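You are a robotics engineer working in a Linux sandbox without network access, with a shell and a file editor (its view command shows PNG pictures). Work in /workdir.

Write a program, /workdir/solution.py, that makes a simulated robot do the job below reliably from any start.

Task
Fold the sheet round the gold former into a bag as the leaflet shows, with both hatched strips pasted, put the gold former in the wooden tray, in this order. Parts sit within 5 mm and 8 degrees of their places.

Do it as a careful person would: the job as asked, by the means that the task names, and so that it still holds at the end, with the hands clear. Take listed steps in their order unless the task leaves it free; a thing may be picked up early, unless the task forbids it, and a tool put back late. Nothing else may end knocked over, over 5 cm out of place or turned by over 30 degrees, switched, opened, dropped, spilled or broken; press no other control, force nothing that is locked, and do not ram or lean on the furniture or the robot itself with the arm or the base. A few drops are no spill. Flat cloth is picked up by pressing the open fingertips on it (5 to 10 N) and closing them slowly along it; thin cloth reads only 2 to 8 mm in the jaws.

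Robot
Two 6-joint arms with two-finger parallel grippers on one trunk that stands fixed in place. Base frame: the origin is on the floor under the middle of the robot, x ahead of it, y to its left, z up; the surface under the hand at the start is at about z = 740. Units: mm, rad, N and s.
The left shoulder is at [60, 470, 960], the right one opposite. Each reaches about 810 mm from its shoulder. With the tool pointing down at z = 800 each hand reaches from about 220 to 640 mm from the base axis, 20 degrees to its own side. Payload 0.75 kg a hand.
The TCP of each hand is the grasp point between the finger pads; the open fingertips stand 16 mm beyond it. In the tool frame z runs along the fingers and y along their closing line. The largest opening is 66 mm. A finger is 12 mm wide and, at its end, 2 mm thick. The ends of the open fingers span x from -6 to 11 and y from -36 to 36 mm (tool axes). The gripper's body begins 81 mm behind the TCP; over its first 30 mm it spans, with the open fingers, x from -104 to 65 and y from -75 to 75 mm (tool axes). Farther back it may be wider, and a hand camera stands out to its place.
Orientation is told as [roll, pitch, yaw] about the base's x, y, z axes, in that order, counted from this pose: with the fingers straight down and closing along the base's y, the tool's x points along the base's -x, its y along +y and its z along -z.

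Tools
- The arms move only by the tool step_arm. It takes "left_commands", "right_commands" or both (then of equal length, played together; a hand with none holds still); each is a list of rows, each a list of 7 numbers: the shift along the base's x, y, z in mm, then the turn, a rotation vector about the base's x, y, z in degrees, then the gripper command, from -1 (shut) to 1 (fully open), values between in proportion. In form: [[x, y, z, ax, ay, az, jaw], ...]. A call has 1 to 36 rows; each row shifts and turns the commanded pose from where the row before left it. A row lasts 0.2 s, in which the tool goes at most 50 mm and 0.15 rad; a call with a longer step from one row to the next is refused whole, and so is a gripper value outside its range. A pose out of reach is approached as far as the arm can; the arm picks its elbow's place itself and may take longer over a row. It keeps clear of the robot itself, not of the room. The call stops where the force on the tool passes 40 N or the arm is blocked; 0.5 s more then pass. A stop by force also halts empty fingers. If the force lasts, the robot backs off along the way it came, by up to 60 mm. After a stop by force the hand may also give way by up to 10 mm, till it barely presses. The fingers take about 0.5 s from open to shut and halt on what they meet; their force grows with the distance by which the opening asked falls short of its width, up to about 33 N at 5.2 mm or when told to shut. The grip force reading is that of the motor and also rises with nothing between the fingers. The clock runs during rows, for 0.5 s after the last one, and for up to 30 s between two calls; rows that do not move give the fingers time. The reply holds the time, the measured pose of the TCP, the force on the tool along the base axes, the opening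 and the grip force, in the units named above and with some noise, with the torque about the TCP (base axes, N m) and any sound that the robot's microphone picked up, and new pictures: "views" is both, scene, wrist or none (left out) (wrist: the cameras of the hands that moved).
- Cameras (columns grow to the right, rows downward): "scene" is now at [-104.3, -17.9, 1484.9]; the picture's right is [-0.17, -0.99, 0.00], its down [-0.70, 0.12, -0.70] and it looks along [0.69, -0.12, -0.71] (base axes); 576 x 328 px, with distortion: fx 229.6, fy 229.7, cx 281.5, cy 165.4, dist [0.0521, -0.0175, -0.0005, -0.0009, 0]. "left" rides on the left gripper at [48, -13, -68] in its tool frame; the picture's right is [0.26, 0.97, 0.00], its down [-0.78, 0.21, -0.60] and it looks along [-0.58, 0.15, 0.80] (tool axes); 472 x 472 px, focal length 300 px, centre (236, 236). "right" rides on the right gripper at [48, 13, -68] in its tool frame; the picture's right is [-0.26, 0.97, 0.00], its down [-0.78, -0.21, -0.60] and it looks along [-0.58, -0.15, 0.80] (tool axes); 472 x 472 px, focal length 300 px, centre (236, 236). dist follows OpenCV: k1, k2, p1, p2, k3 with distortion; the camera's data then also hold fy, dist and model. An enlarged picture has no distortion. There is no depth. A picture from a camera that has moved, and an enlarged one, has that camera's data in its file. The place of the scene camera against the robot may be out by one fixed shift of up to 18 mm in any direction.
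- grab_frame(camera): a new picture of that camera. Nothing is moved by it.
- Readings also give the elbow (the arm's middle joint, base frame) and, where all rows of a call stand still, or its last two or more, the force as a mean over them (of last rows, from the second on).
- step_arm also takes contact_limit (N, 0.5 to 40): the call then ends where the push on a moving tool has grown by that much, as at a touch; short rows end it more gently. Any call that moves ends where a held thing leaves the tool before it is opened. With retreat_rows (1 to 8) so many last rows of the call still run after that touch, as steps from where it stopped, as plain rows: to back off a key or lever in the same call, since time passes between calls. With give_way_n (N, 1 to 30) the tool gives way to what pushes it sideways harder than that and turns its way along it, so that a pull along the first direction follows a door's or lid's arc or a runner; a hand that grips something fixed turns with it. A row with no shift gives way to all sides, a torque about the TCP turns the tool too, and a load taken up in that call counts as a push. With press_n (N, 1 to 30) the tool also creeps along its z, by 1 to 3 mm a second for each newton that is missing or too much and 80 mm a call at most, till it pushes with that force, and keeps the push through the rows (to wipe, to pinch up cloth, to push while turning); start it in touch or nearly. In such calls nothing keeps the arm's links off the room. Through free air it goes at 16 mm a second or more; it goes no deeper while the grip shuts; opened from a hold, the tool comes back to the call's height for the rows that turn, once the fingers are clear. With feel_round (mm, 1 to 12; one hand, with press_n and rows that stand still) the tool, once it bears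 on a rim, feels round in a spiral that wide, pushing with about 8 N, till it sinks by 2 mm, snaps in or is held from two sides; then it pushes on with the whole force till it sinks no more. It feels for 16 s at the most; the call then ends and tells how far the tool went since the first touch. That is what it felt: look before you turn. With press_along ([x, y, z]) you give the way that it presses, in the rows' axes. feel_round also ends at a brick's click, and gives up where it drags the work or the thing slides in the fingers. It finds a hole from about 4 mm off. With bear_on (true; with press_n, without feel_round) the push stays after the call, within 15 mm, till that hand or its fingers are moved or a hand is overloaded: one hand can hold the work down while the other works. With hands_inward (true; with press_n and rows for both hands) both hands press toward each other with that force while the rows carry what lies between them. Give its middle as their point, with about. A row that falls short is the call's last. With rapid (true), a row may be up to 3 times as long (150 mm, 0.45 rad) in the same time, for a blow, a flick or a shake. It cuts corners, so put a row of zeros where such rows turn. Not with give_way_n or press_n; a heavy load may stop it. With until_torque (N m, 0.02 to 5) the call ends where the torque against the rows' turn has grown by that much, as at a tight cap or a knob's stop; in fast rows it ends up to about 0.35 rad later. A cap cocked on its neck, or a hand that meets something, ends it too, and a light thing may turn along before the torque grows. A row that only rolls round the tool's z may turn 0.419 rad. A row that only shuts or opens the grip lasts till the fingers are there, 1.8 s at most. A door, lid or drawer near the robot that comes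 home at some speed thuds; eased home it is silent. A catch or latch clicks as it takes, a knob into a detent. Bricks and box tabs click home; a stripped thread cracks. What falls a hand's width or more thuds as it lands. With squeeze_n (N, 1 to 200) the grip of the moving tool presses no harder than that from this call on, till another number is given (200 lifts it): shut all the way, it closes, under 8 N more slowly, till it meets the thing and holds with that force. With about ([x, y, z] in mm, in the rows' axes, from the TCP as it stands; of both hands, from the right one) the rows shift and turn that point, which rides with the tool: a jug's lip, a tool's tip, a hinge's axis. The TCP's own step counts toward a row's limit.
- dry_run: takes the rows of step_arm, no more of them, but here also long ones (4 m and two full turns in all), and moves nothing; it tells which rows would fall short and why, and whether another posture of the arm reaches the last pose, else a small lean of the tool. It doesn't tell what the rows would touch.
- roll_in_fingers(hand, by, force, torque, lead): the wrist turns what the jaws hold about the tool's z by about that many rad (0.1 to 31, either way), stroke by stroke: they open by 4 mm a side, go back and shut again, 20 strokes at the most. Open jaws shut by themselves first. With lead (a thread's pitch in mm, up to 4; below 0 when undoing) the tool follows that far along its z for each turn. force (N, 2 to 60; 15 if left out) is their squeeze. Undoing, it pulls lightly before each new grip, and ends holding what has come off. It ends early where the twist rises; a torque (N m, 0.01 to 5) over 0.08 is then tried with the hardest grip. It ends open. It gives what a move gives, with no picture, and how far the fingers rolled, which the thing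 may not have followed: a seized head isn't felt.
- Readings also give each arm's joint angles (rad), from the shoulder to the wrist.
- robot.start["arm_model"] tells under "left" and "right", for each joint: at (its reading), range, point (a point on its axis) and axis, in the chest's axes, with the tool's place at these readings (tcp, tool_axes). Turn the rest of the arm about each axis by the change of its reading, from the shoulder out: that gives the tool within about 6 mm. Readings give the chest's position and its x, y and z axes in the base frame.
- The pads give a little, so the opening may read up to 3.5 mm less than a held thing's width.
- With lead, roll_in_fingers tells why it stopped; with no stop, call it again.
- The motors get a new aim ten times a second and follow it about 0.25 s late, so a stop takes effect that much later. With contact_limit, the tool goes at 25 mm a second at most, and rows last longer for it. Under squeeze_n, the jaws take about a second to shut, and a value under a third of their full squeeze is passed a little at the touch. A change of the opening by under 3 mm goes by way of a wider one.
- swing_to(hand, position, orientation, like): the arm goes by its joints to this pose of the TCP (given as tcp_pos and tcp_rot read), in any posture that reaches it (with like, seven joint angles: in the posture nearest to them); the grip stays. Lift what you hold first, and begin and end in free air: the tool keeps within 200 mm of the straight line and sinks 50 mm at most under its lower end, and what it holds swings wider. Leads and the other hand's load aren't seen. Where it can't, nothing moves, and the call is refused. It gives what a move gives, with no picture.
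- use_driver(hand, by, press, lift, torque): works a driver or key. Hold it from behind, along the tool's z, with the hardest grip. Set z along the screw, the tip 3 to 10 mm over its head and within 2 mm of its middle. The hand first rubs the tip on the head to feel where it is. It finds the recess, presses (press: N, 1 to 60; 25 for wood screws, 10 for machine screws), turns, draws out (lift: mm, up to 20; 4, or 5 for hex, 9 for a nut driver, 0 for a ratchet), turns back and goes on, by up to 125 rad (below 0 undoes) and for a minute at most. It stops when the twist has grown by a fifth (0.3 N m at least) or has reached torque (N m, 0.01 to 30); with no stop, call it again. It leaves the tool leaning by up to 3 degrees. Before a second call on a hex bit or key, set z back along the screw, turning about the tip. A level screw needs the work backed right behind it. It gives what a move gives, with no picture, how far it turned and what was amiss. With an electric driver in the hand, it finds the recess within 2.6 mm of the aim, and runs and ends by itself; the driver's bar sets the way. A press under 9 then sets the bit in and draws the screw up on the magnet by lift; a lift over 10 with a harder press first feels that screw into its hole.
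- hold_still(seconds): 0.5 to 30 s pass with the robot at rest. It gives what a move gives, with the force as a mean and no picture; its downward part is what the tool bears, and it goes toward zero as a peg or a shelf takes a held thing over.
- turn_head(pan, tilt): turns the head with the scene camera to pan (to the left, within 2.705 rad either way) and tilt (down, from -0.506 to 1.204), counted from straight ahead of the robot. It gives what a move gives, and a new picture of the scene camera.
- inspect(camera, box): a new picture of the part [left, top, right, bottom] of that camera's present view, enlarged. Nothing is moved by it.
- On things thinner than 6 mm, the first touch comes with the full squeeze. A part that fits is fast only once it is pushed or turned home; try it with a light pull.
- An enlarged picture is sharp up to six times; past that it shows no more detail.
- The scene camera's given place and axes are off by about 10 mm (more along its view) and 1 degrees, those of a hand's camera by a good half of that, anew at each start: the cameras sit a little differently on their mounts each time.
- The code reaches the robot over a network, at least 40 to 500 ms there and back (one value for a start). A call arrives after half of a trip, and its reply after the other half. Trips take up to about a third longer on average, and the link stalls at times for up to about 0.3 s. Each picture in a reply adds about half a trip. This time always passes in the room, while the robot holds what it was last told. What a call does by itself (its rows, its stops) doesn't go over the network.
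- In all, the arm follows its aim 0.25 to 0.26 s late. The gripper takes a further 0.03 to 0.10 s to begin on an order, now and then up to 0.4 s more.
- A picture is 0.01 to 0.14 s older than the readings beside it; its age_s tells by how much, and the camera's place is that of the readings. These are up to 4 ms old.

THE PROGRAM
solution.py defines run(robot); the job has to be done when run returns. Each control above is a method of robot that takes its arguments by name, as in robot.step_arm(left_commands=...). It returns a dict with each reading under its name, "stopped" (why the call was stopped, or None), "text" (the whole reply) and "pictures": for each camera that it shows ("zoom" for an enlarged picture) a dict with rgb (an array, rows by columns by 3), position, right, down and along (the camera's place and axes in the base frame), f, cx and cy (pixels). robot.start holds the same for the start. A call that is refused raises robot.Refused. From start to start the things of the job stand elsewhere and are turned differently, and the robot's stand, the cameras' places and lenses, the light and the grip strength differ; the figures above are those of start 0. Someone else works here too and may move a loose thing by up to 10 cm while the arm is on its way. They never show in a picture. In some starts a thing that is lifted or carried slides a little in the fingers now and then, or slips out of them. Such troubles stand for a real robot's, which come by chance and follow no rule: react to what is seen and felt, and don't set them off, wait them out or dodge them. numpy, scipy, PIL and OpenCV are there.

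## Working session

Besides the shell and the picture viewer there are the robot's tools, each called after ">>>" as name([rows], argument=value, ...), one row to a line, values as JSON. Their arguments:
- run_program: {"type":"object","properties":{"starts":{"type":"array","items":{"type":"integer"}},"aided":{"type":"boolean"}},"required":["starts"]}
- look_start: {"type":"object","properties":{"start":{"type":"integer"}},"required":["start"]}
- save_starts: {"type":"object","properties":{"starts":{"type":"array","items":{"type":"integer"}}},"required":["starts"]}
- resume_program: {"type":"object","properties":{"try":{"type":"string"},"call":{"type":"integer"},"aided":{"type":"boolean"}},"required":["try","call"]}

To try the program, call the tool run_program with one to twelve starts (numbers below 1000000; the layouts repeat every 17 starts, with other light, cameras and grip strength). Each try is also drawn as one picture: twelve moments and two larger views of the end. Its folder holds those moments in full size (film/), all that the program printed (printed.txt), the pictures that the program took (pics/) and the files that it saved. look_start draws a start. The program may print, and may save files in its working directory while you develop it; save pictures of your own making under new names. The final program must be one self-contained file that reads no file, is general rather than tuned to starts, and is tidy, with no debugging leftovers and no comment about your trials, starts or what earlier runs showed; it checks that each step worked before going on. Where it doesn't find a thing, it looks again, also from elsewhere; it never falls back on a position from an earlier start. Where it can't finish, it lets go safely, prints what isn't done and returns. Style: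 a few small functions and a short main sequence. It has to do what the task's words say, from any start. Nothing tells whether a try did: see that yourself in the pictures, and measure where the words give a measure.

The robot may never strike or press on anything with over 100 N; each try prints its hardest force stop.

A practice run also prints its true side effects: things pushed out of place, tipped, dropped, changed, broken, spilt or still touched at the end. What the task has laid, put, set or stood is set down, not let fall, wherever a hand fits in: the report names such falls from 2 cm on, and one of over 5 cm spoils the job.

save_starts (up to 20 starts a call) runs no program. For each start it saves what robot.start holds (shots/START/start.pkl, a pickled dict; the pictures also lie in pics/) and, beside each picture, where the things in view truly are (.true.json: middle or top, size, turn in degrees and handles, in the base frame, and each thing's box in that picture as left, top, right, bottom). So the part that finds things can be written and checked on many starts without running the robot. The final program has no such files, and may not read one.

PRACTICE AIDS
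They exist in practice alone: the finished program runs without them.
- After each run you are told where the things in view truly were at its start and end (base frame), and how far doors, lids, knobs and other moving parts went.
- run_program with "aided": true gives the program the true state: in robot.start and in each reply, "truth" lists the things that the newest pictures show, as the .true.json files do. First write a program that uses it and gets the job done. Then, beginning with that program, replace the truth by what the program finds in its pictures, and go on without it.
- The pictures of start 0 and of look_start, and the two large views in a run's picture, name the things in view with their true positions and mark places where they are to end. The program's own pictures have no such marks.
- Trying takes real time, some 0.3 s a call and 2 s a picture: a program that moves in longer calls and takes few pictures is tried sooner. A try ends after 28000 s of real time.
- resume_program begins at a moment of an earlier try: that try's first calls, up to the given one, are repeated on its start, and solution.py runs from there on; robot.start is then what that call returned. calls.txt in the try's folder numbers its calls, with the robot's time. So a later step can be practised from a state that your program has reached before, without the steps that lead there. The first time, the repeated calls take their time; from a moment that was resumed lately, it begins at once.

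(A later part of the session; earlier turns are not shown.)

```bash
cd /workdir; ls runs | tail; cat runs/058_start4/log.txt | cut -c1-220 | tail -150
```

```text
050_start2
051_start2
052_start2
053_start2
054_start2
055_start2
056_start2
057_start2
058_start13
058_start4
   search holder 0.87 [435.1 440.4   0. ] fit 0.61 60 [438.1 445.1   0. ]
   search tray 0.95 [409.8 -76.6  -5. ] fit 1.0 98 [411.  -73.6  -4.2]
== look_round t=5 11 6 11 6 0 0 0 0 20 | sheet [348. 166.   0.] -4 t0 | former [347.3 163.    0. ] -4 t0   (8)
   search sheet 0.85 [360.8 175.6   0. ] fit 0.76 326 [356.  176.2  -3.2]
0.9 [ 8.5  8.1 -4.9] 0.64 [-5.5  3.3  1.4] 0.8 [7.7 6.5 0.6] 0.77 [1.5 5.4 1.8] 0.8 [ 4.6  6.3 -1.8] 0.84 [ 3.7 -0.2  3.3] 0.75 [-4.8  1.2 -2.5] 0.79 [ 0.8 -1.3  0.7] 0.85 [ 0.8  0.6 -0.6] fingers 0.86
   confirm 0.92 392 [ 0.1  0.  -0. ]
   search sheet 0.86 [352.  166.6  -5. ] fit 0.92 398 [348.2 164.5  -3.5]
0.9 [-8.3  3.5 -2. ] 0.96 [ 6.3 -4.6  3. ] 0.88 [-0.7 -1.2 -0.2] 0.96 [-1.9 -2.7 -1.3] 0.94 [ 0.7 -0.7 -0.7] 0.89 [0.6 0.8 1.4] 0.88 [ 0.1  0.  -0.7] fingers 0.82
   confirm 0.92 391 [ 0.1 -0.9  0. ]
== gauging arms and cameras t=145 11 6 11 6 0 0 0 0 20 | sheet [-0.1 -1.1  0. ] -0 t0 | former [-0.6 -2.1  0. ] -0 t0   (37)
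   search holder 0.93 [426.8 429.1   0. ] fit 0.62 61 [428.9 431.5   0. ]
   search tray 0.95 [401.3 -84.   -5. ] fit 0.99 97 [400.3 -82.1  -4.5]
   search sheet 0.86 [352.  167.8   0. ] fit 0.94 405 [348.3 166.1  -3.5]
   stations 11.621641813795122 5
   plan 1 [347.9 176.6   8.5] [0. 0. 2. 2.]
   confirm 0.94 397 [-0.1  0.   0. ]
   pushed by left to [347.9 176.6   8.5]
   search sheet 0.9 [350.9 178.   10. ] fit 0.83 361 [349.4 177.6   7.8]
== lay_out_sheet t=178 12 6 12 6 0 0 0 0 20 | sheet [-0.5 -0.5  0. ] -1 t0 | former [-0.9 -1.1  0. ] 0 t0   (55)
   search holder 0.93 [426.6 428.8   0. ] fit 0.62 61 [428.8 431.5   0. ]
   band [433.3 425.9 858.5]
   nozzle [47.3  0.3 67.5] [29.5  0.  48.8] 762 [-1.5  0.2  3.7]
   nozzle [46.6  0.4 67.6] [28.9  0.2 49.1] 834 [-0.1 -0.9  2.9]
   confirm 0.87 378 [ 0. -0.  0.]
   nozzle [46.8  0.5 67.5] [29.   0.2 49.1] 778 [ 1.4 -1.1  2.3]
   nozzle [47.3  0.5 67.7] [29.6  0.  48.7] 833 [-0.8 -0.1  3.4]
   blue [5. 5. 5. 4. 5. 6. 4. 4. 5. 4. 5. 4. 5. 4. 4. 3.] [20. 21. 20. 20. 20. 20. 20. 20. 20. 20. 19. 20. 19. 19. 19. 20.] [1 1 1 1 1 1 1 1 1 1 1 1 1 1 1 1]
   nozzle [47.1  0.5 67.7] [29.4  0.1 48.8] 823 [-0.6 -1.   3.2]
   nozzle [47.5  0.5 67.6] [29.6  0.  48.7] 762 [-1.3 -0.5  3.9]
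   back {'name': 'paste bottle', 'centre': [430.0, 431.0, 821.0], 'size': [38.0, 38.0, 126.0], 'yaw': -89.0, 'tilt': 0, 'foot_top_z': [758.0, 884.0]}
== pasting the side strip t=253 12 6 10 6 0 0 0 0 20 | sheet [-0.5 -0.5  0. ] -1 t0 | former [-0.9 -1.1  0. ] 0 t0   (87)
   confirm 0.87 343 [-0.3 -0.3 -0.1]
released t=296 49 7 45 7 0 0 0 0 20 | sheet [0.8 1.3 0. ] -1 t0 | former [ 0.2 -0.2  0. ] -1 t0   (97)
== raising the sides t=296 49 7 45 7 0 0 0 0 20 | sheet [0.8 1.3 0. ] -1 t0 | former [ 0.2 -0.2  0. ] -1 t0   (98)
   confirm 0.61 267 [ 1.1  1.2 -0.4]
   mouth 85
== closing the back seam t=364 92 89 90 91 0 0 0 0 20 | sheet [0.8 1.3 0. ] -1 t0 | former [0.3 0.8 0. ] -1 t0   (115)
   search tray 0.95 [401.3 -83.8  -5. ] fit 0.99 103 [400.4 -82.1  -4.4]
   search sheet 0.76 [350.8 174.4  10. ] fit 0.76 161 [351.1 179.1   7.6]
   stations 5.253429407905287 5
   plan 3 [363.9 128.8 -88.4] [74.7 20.   5.  11. ]
   confirm 0.74 147 [ 0.  -0.1  0. ]
   pushed by left to [309.9  92.5 -58.4]
   search sheet 0.82 [308.2  85.6 -55. ] fit 0.74 177 [309.3  88.6 -56.5]
   plan 2 [375.7 126.8 -92.5] [35.4  0.   3.   6. ]
   confirm 0.68 126 [ 0.2  0.1 -0.1]
   pushed by left to [374.8 106.8 -92.5]
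   search sheet 0.82 [370.7 103.3 -90. ] fit 0.75 165 [375.8 105.7 -92.2]
   confirm 0.77 167 [ 0. -0. -0.]
== hold_tube t=447 92 89 90 91 0 0 0 0 20 | sheet [0.2 0.2 1. ] -0 t0 | former [ 0.5 -0.7  1. ] -0 t0   (146)
   tip [-78.2  44.7  27.8]
   end fit 0.76 196 [ 0.1 -0.1 -0.5] [-2.3 -0.  -0.5]
   scan 8 [-77 -67 -59 -49 -41 -32 -25 -21 -21 -20 -17 -11  -5   0  -8]
seen 78 t=479 91 89 90 91 80 0 0 0 20 | sheet [ 1.5 -0.1  0. ] 0 t0 | former [ 0.9 -0.8  0. ] 0 t0   (159)
   tip [-78.3 -44.9  25.4]
   end fit 0.71 163 [-0.4  0.1  0. ] [-1.8 -0.  -0.6]
   scan 12 [-125 -125 -124 -114 -113  -99  -76  -67  -54  -42  -31  -20  -11   -2    0]
seen 84 t=503 91 89 90 91 76 83 0 0 20 | sheet [ 1.1 -0.9  1. ] 0 t0 | former [ 0.4 -0.7  0. ] 0 t0   (169)
   tip [-79.   26.3  47.8]
   end fit 0.69 231 [-0.7  0.  -0.3] [-1.8  0.1 -1.9]
   scan 9 [-84 -75 -68 -60 -50 -42 -33 -21 -13  -5   0  -7 -13 -23 -32]
seen 60 t=520 91 89 90 91 84 77 62 0 20 | sheet [1. 0. 1.] 0 t1 | former [ 0.3 -0.8  0. ] 0 t1   (177)
   tip [-78.5  24.8  46.1]
   end fit 0.71 246 [-0.3  0.1 -0.1] [-2.6 -0.3 -0.7]
   scan 9 [-75 -66 -62 -58 -52 -45 -39 -40 -38 -36 -31 -20  -8   0 -12]
seen 78 t=538 91 89 90 91 85 77 80 0 20 | sheet [2.4 0.3 1. ] -0 t0 | former [ 1.8 -0.7  0. ] -0 t0   (186)
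   tip [-79.5 -25.9  45.7]
   end fit 0.73 191 [-0.1 -0.2  0. ] [-1.7 -0.5  0.1]
   scan 13 [-75 -63 -51 -41 -32 -29 -21 -21 -20 -20 -15  -8   0 -12 -23]
seen 72 t=556 91 89 90 91 84 83 77 76 20 | sheet [ 1.6 -0.3  1. ] -0 t0 | former [ 0.9 -1.3  0. ] -0 t0   (195)
== folding tucks and points t=569 91 89 90 91 84 83 77 75 20 | sheet [ 1.6 -0.3  0. ] -0 t0 | former [ 0.9 -1.3  0. ] -0 t0   (198)
   search holder 0.92 [426.9 428.9   0. ] fit 0.63 62 [428.8 431.5   0. ]
   band [432.6 427.  857.3]
   nozzle [44.6  0.8 69.7] [29.5  0.2 48.8] 761 [-0.5  0.1  3.2]
   nozzle [44.8  0.1 69.3] [29.3  0.  48.9] 833 [-0.2 -1.9  2.7]
   confirm 0.82 180 [ 0.4 -1.4 -0.1]
   nozzle [44.7 -0.5 69.4] [29.3 -0.2 48.9] 766 [-0.4 -1.   2. ]
   nozzle [44.8  0.7 69.4] [29.4  0.1 48.8] 834 [-0.3 -1.5  3.1]
   blue [0. 0. 0. 0. 0.] [14. 15. 15. 15. 15.] [1 1 1 1 1]
   nozzle [44.7  0.7 69.5] [29.3  0.2 48.9] 823 [ 0.2 -0.7  3. ]
   nozzle [47.6 -0.8 66.7] [32.  -0.9 47.2] 779 [0.5 1.1 2.9]
   nozzle [50.3 -2.  62.4] [35.1 -2.  44.9] 780 [-1.5  0.3  4.3]
   nozzle [53.  -2.7 56.3] [38.2 -2.6 42.2] 781 [-1.5 -0.3  4.2]
   back {'name': 'paste bottle', 'centre': [429.0, 429.0, 821.0], 'size': [38.0, 38.0, 126.0], 'yaw': -128.0, 'tilt': 0, 'foot_top_z': [758.0, 884.0]}
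== pasting the bottom strip t=647 91 89 90 91 83 83 77 75 17 | sheet [ 1.6 -0.3  0. ] -0 t0 | former [ 0.9 -1.3  0. ] -0 t0   (231)
   tip [-80.2   1.1  32.9]
   end fit 0.82 233 [-0.1  0.1 -0.3] [-2.3 -0.9 -0.8]
   scan 14 [-75 -76 -77 -79 -80 -81 -75 -70 -57 -33 -32 -31 -25 -22 -20   0]
seen 90 t=685 91 89 90 91 89 89 90 90 90 | sheet [1.6 0.5 1. ] -0 t0 | former [ 1.  -0.5  0. ] -0 t0   (243)
== closing the bottom t=697 91 89 90 91 89 89 90 90 90 | sheet [1.6 0.5 0. ] -0 t0 | former [ 1.  -0.5  0. ] -0 t0   (246)
   mouth 83
    76 [ 82.5 -30.   50.5] [ 0.1 -0.2] [20.4  4.3 -5.4] [-9.8  0.4  0.5]
    64 [ 75.4 -29.   51. ] [1.9 0.6] [20.3  3.2 -4.7] [-15.    2.5   0.8]
    52 [ 54.6 -28.1  50.3] [-0.4 -0.3] [22.1  4.  -3.9] [-16.    2.6   1.2]
    40 [ 41.8 -27.8  50.4] [-0.  -0.4] [22.8  4.2 -4.7] [-18.    2.4  -0.5]
off t=727 91 89 90 91 89 89 90 90 90 | sheet [-40.1   6.9   1. ] -3 t0 | former [0.4 2.6 0. ] -3 t0 tip [ 47.8 -30.4  72.5] F [ 2.3  1.6 -1.6] [ 1.9 -2.9  1.6] (260)
    37 [41.7 -1.  50.3] [ 0.5 -0.6] [20.   4.2 -5.5] [-10.8   0.7   1.7]
    25 [33.9 -1.  50.9] [ 0.5 -0.2] [19.7  0.6 -3.8] [-11.2  -1.4   0.2]
    13 [20.6 -1.2 50.7] [-0.  -0.3] [19.5  1.4 -2.1] [-9.  -2.1  0.5]
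    1 [ 9.2 -1.1 51.1] [-0.  -0.3] [17.9  1.1 -4.9] [-9.9 -0.6  0. ]
    -11 [-2.8 -0.7 51.2] [ 0.6 -0.1] [18.5  2.1 -3.7] [-12.1   1.2  -0.2]
    -23 [-15.6  -0.7  50.7] [-0.2 -0.4] [19.2  1.5 -1.5] [-14.9   3.8  -1.1]
    -35 [-26.4  -1.   50.7] [-0.3 -0.6] [21.8  2.4  0. ] [-14.   -0.2   0.2]
    -47 [-36.8  -1.   50.6] [-0.4 -0.5] [23.2  0.8 -0.2] [-14.6  -0.3  -0.7]
    -59 [-50.5  -0.5  50.7] [-0.4 -0.5] [22.5  1.1  0.4] [-13.5   0.6   0.5]
    -71 [-59.1  -0.6  50.7] [-0.3 -0.4] [23.9  3.1 -0.7] [-17.    2.3   0.7]
    -83 [-72.4  -0.8  50.9] [ 0.  -0.5] [24.6  2.3 -0.8] [-20.3   4.6  -0.5]
    -89 [-105.6   -3.8   44.4] [-2.  -1.6] [1.7 1.8 1.3] [-9.2  1.8  3.7]
off t=766 91 89 90 91 89 89 90 90 90 | sheet [-189.4   -3.1    0. ] -1 t0 | former [-0.1  0.5  0. ] -1 t0 tip [-98.8  -3.2  64.2] F [-3.5 -1.3 -1. ] [1.3 0.8 1.4] (280)
   mouth -77
== taking the bag off the former t=775 91 89 90 91 89 89 90 90 90 | sheet [-189.4   -3.1    0. ] -1 t0 | former [-1.1  0.5 -1. ] -1 t0   (283)
   search tray 0.89 [ 392.8 -113.9    0. ] fit 0.95 95 [ 391.2 -116.6    0.3]
== find_tray t=790 91 89 90 91 89 89 90 90 90 | sheet [-189.4   -3.1    0. ] -1 t0 | former [-0.1  0.5 -1. ] -2 t0   (291)
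   search former 0.93 [374.7 101.9 -90. ] fit 0.8 76 [376.6 103.9 -93.5]
   confirm 0.66 54 [0.1 0.2 0.1]
over t=827 91 89 90 91 89 89 90 90 90 | sheet [-189.4   -3.1    0. ] -1 t0 | former [187.1  25.7  32. ] -88 t0   (306)
   confirm 0.88 64 [-0.3 -2.3  0. ]
   confirm 0.83 73 [ 4.7 -4.3 -0.3]
== putting the former in the tray t=840 91 89 90 91 89 89 90 90 90 | sheet [-189.4   -3.1    0. ] -1 t0 | former [189.1  23.8   4. ] -88 t0   (312)
The bag is done
```

```bash
cd /workdir; cat dev.sh; wc -l src/*.py; cat src/base.py src/arm.py
```

```text
#!/bin/bash
# dev.sh [stop: part of a step name] [NNN_startK/kNNN]   builds a development solution.py; debug output goes to log.txt
cd /workdir; cat src/{base,arm,vision,survey,room,bench,push,bottle,tube,end,main,dbg}.py > solution.py
cat >> solution.py <<X
STOP, PKL = '$1', '$2'
X
  170 src/arm.py
  116 src/base.py
  190 src/bench.py
  172 src/bottle.py
   81 src/dbg.py
  214 src/end.py
   70 src/explib.py
   82 src/main.py
  120 src/push.py
  115 src/room.py
  125 src/survey.py
  101 src/tube.py
  365 src/vision.py
 1921 total
from contextlib import suppress
from functools import partial

import cv2
import numpy as np
from scipy.spatial import cKDTree
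from scipy.spatial.distance import cdist
from scipy.spatial.transform import Rotation

TABLE = 740.0
SHOULDER = {'left': np.array([60.0, 470.0, 960.0]), 'right': np.array([60.0, -470.0, 960.0])}
SENSE = {'left': -1.0, 'right': 1.0}
UPPER, UPPER_BEND, FORE, HAND = 305.9, 0.196, 300.0, 200.0
LIMITS = np.array([[-3.054, 3.054], [-1.815, 1.221], [0.035, 3.106], [-3.054, 3.054], [-1.832, 2.199], [-3.054, 3.054]])
DOWN = np.diag([-1.0, 1.0, -1.0])
FLANGE = np.array([[0.0, 0, 1], [0, 1, 0], [-1, 0, 0]])
U, Z = np.array([1.0, 0.0, 0.0]), np.array([0.0, 0.0, 1.0])


class Trouble(Exception):
    """A step that could not be done."""


# ---------------------------------------------------------------- kinematics, for one pose or for arrays of them

def rot(v):
    return Rotation.from_rotvec(v).as_matrix()


def rotvec(m):
    return Rotation.from_matrix(m).as_rotvec()


def about(axis, angle):
    m, i, j = np.zeros(np.shape(angle) + (3, 3)), (axis + 1) % 3, (axis + 2) % 3
    m[..., axis, axis], m[..., j, i], m[..., i, j] = 1, np.sin(angle), -np.sin(angle)
    m[..., i, i] = m[..., j, j] = np.cos(angle)
    return m


rx, ry, rz = (partial(about, axis) for axis in range(3))


def turned(r, v):
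    return (r @ np.asarray(v, float)[..., None])[..., 0]


def unit(v):
    v = np.asarray(v, float)
    return v / np.linalg.norm(v)


def wrap(a):
    return (a + np.pi) % (2 * np.pi) - np.pi


def links(side, q):
    """Elbow, wrist, and the axes of the arm's plane, of the rolled forearm and of the tool."""
    s, q = SENSE[side], np.moveaxis(q, -1, 0)
    plane = rz(s * q[0])
    elbow = SHOULDER[side] + UPPER * (plane @ ry(q[1] + UPPER_BEND))[..., 2]
    forearm = plane @ ry(q[1] + q[2] - np.pi / 2) @ rx(s * q[3])
    return elbow, elbow + FORE * forearm[..., 0], plane, forearm, forearm @ ry(q[4]) @ rx(s * q[5]) @ FLANGE


def forward(side, q):
    _, wrist, _, _, r = links(side, q)
    return wrist + HAND * r[..., 2], r


def joint_axes(side, q):
    """A point on each joint's axis (the last one is the TCP), and the axes."""
    s, (elbow, wrist, plane, forearm, r) = SENSE[side], links(side, q)
    shoulder = np.broadcast_to(SHOULDER[side], elbow.shape)
    return (np.stack([shoulder, shoulder, elbow, wrist, wrist, wrist + HAND * r[..., 2]], -2),
            np.stack([s * plane[..., 2], plane[..., 1], plane[..., 1], s * forearm[..., 0], forearm[..., 1],
                      s * r[..., 2]], -2))


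def inverse(side, p, r, bend=1.0):
    """Joint angles for a tool pose, with the wrist bent one way (1) or the other (-1); NaN if it is too far."""
    s, w = SENSE[side], p - HAND * r[..., 2] - SHOULDER[side]
    d = np.linalg.norm(w, axis=-1)
    d = np.where(d < UPPER + FORE - 1, d, np.nan)
    bearing, rise = np.arctan2(w[..., 1], w[..., 0]), np.arcsin(w[..., 2] / d)
    lean = np.pi / 2 - rise - np.arccos((UPPER ** 2 + d * d - FORE ** 2) / (2 * UPPER * d))
    dip = np.arccos((FORE ** 2 + d * d - UPPER ** 2) / (2 * FORE * d)) - rise
    m = np.moveaxis(np.swapaxes(rz(bearing) @ ry(dip), -1, -2) @ r @ FLANGE.T, (-2, -1), (0, 1))
    return np.stack([s * bearing, lean - UPPER_BEND, dip + np.pi / 2 - lean + UPPER_BEND,
                     s * np.arctan2(bend * m[1, 0], -bend * m[2, 0]), bend * np.arccos(np.clip(m[0, 0], -1, 1)),
                     s * np.arctan2(bend * m[0, 1], bend * m[0, 2])], -1)


def gravity(side, q):
    """The torque (N m) that the arm's own weight puts on each joint."""
    at, axes = joint_axes(side, q)
    torque = np.zeros(np.shape(q))
    for n, mass, share in ((2, 0.79, 0.7), (3, 0.73, 0.63), (5, 0.72, 0.48)):
        lever = (1 - share) * at[..., n - 1:n, :] + share * at[..., n:n + 1, :] - at[..., :n, :]
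        torque[..., :n] += mass * 9.81e-3 * (lever[..., 0] * axes[..., :n, 1] - lever[..., 1] * axes[..., :n, 0])
    return torque


def leeway(q):
    """How far (rad) a posture is from the joints' ends, from a straight elbow and from a straight wrist."""
    ends = np.minimum(q - LIMITS[:, 0], LIMITS[:, 1] - q).min(-1)
    return np.nan_to_num(np.min([ends, q[..., 2] - 0.36, np.abs(q[..., 4]) - 0.14], 0) - 0.03, nan=-1)


def read_pose(reply, side):
    return (np.array(reply[side + '_tcp_pos'], float),
            Rotation.from_euler('xyz', reply[side + '_tcp_rot']).as_matrix() @ DOWN)


def read_joints(reply, side):
    return np.delete(np.array(reply[side + '_joint angles'], float), 2)


# ---------------------------------------------------------------- the arms

TCP, TIP = np.zeros(3), np.array([0.0, 0.0, 16.0])
SAG = np.array([0, 3.4, 2.0, 11, 4, 0]) * 1e-3
FRICTION = np.array([3.0, 10.0, 7.5, 3.0, 4.2, 4.2]) * 1e-3
LOAD_FRICTION = np.array([0, 1.45, 0, 0, 0, 0]) * 1e-3
SOFTNESS = np.array([4, 3.85, 4, 11, 12, 40]) * 1e-3


def swing(*postures):
    """Joint path through postures, straight in the joints."""
    path = []
    for q0, q1 in zip(postures, postures[1:]):
        n = int(np.ceil(max(np.linalg.norm((q1 - q0) * [14, 14, 10, 7.5, 7.5, 7]), 1)))
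        path += [q0 + (q1 - q0) * k / n for k in range(1, n + 1)]
    return path


class Arm:
    """One arm: maps true tool poses to joint readings, and leads the command by the joints' sag and friction."""

    def __init__(self, side, reply):
        self.side = side
        self.errors = np.zeros(13)  # joint zero errors, flex under load, turn and shift of the camera on its mount
        self.sent = read_pose(reply, side)
        self.read(reply)
        self.aim = self.q
        self.jaw = self.width
        self.push = np.zeros(3)  # the force (N) that the fingertips are to put on what they touch
        view, (p, r) = View(reply['pictures'][side]), self.sent
        self.mount = (view.pos - p) @ r, r.T @ view.axes
        self.sense = np.zeros(6)  # the way that each joint last went
        self.lag = np.zeros(12)  # bias and extra friction of the joints, learned as the arm moves
        self.doubt = np.diag(np.r_[[0.003] * 6, 0.25 * FRICTION] ** 2)

    def read(self, reply):
        joints = read_joints(reply, self.side)
        q = inverse(self.side, *read_pose(reply, self.side), np.copysign(1, joints[4]))
        self.q = q if np.abs(q - joints).max() < 0.05 else joints
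        self.width = reply[self.side + '_width']
        self.force = np.array(reply[self.side + '_wrist_force'], float)

    def slip(self, q, errors):
        return errors[:6] + errors[6] * gravity(self.side, q)

    def pose(self, q=None, point=TIP, errors=None):
        q = self.q if q is None else q
        p, r = forward(self.side, q + self.slip(q, self.errors if errors is None else errors))
        return p + r @ point, r

    def camera(self, q, errors):
        """Place and axes of the hand camera; without joint readings, in the tool's axes."""
        p, r = (TCP, np.eye(3)) if q is None else self.pose(q, TCP, errors)
        return p + r @ (self.mount[0] + errors[10:]), r @ rot(errors[7:10]) @ self.mount[1]

    def bearing(self, place):
        d = place[..., :2] - SHOULDER[self.side][:2]
        return np.degrees(np.arctan2(d[..., 1], d[..., 0]))

    def solve(self, p, r, point=TIP, bend=None):
        """Joint readings that truly put this point of the tool at p; NaN where the arm has no leeway."""
        q = inverse(self.side, p - r @ point, r, bend or np.sign(self.aim[4]))
        q = wrap(q - self.slip(q, self.errors))
        return np.where(leeway(q)[..., None] > 0, q, np.nan)

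    def line(self, *poses, point=TIP, step=8.0, turn=0.09):
        """Joint path through (place, orientation) pairs on straight lines."""
        path, (p0, r0) = [], self.pose(self.aim, point)
        for p1, r1 in poses:
            spin = rotvec(r1 @ r0.T)
            n = int(np.ceil(max(np.linalg.norm(p1 - p0) / step, np.linalg.norm(spin) / turn, 1)))
            path += [self.solve(p0 + (p1 - p0) * k / n, rot(spin * k / n) @ r0, point) for k in range(1, n + 1)]
            p0, r0 = p1, r1
        if not np.abs(np.diff([self.aim] + path, axis=0)).max() < 1.0:
            raise Trouble(f'the {self.side} arm does not reach {np.round(p0)}')
        return path

    def rows(self, path, ease):
        """Rows that lead each joint by its friction. With ease the lead is dropped at the end, so nothing creeps on."""
        rows, held, sense = [], self.aim.copy(), np.zeros(6)
        for q in path + path[-1:] * 2:
            going = np.abs(q - held) > 0.12 * FRICTION
            sense[going], held[going] = np.sign(q - held)[going], q[going]
            rows += self.rows_to(q, sense)
        self.aim, self.sense = path[-1], sense
        return rows + (self.rows_to(self.aim, 0) if ease else [])

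    def rows_to(self, q, sense):
        load, (at, axes) = gravity(self.side, q), joint_axes(self.side, q)
        lead = sense * (FRICTION + LOAD_FRICTION * np.abs(load) + self.lag[6:]) - SAG * load - self.lag[:6]
        p, r = forward(self.side, q + lead + SOFTNESS * (np.cross(axes, at[5] - at) @ self.push) / 1000)
        shift, spin = p - self.sent[0], rotvec(r @ self.sent[1].T)
        n = int(max(np.linalg.norm(shift) / 49, np.linalg.norm(spin) / 0.147)) + 1
        self.sent = p, r
        return [[*(shift / n).tolist(), *np.degrees(spin / n).tolist(), self.jaw_command()]] * n

    def jaw_command(self):
        return float(np.clip(self.jaw / 33 - 1, -1, 1))

    def learn(self, before):
        """Kalman update of the lag model from where a free move came to rest."""
        travel = np.abs(self.q - before)
        moved = (self.sense != 0) & (travel > 0.003)
        h = np.hstack([np.eye(6), -np.diag(self.sense)])[moved]
        fresh = 0.35 + min(1.0, 2 * travel.max())
        self.doubt += np.diag((fresh * np.r_[[0.0015] * 6, 0.05 * FRICTION]) ** 2)
        gain = self.doubt @ h.T @ np.linalg.inv(h @ self.doubt @ h.T + 0.001 ** 2 * np.eye(len(h)))
        self.lag += gain @ np.clip(self.q - self.aim, -0.01, 0.01)[moved]
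        self.lag = np.clip(self.lag, np.r_[[-0.015] * 6, -0.5 * FRICTION], np.r_[[0.015] * 6, FRICTION])
        self.doubt -= gain @ h @ self.doubt


class Rig:
    """Both arms and the calls that move them."""

    def __init__(self, robot):
        self.robot = robot
        self.left, self.right = Arm('left', robot.start), Arm('right', robot.start)

    def set_posture(self, arm, q):
        """Lets the robot take a posture by its joints; the commanded pose is then known exactly."""
        p, r = forward(arm.side, q)
        arm.read(self.robot.swing_to(hand=arm.side, position=p.tolist(), like=np.insert(q, 2, 0).tolist(),
                                     orientation=Rotation.from_matrix(r @ DOWN).as_euler('xyz').tolist()))
        arm.sent, arm.aim = (p, r), arm.q

    def play(self, paths, free=True, ease=True, **options):
        """Runs joint paths, given by arm, together. free says that they end touching nothing."""
        before = {arm: arm.q for arm in paths}
        rows = {arm: arm.rows(path, ease) for arm, path in paths.items()}
        count = max(map(len, rows.values()))
        for r in rows.values():
            r += [[0.0] * 6 + r[-1][6:]] * (count - len(r))
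        for part in np.array_split(np.arange(count), (count + 35) // 36):
            commands = {arm.side + '_commands': [r[k] for k in part] for arm, r in rows.items()}
            reply = self.robot.step_arm(**commands, **options)
            self.left.read(reply)
            self.right.read(reply)
            if reply['stopped']:
                for arm in paths:
                    arm.sent, arm.aim = read_pose(reply, arm.side), arm.q
                raise Trouble(reply['stopped'])
        for arm in paths:
            if np.abs(arm.q - arm.aim).max() > 0.2:
                self.set_posture(arm, arm.q)
                raise Trouble(f'the {arm.side} arm left its path')
            if free:
                arm.learn(before[arm])
                arm.aim = arm.q
        return reply

    def move(self, arm, *poses, point=TIP, step=8.0, turn=0.09, within=None, **options):
        """Moves on straight lines; with within, corrects the end until the point is that near (mm)."""
        reply = self.play({arm: arm.line(*poses, point=point, step=step, turn=turn)}, **options)
        for _ in range(2 if within else 0):
            if np.linalg.norm(arm.pose(point=point)[0] - poses[-1][0]) > within:
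                reply = self.play({arm: arm.line(poses[-1], point=point)}, **options)
        return reply

    def grip(self, arm, opening, **options):
        arm.jaw = opening
        arm.read(self.robot.step_arm(**{arm.side + '_commands': [[0.0] * 6 + [arm.jaw_command()]] * 5}, **options))
        return arm.width


def hand(heading, tilt, roll=0.0):
    """Tool orientation (degrees): the fingers lean from straight down toward heading, rolled about their own axis."""
    return rz(np.radians(heading)) @ ry(-np.radians(tilt)) @ rz(np.radians(roll)) @ DOWN
```

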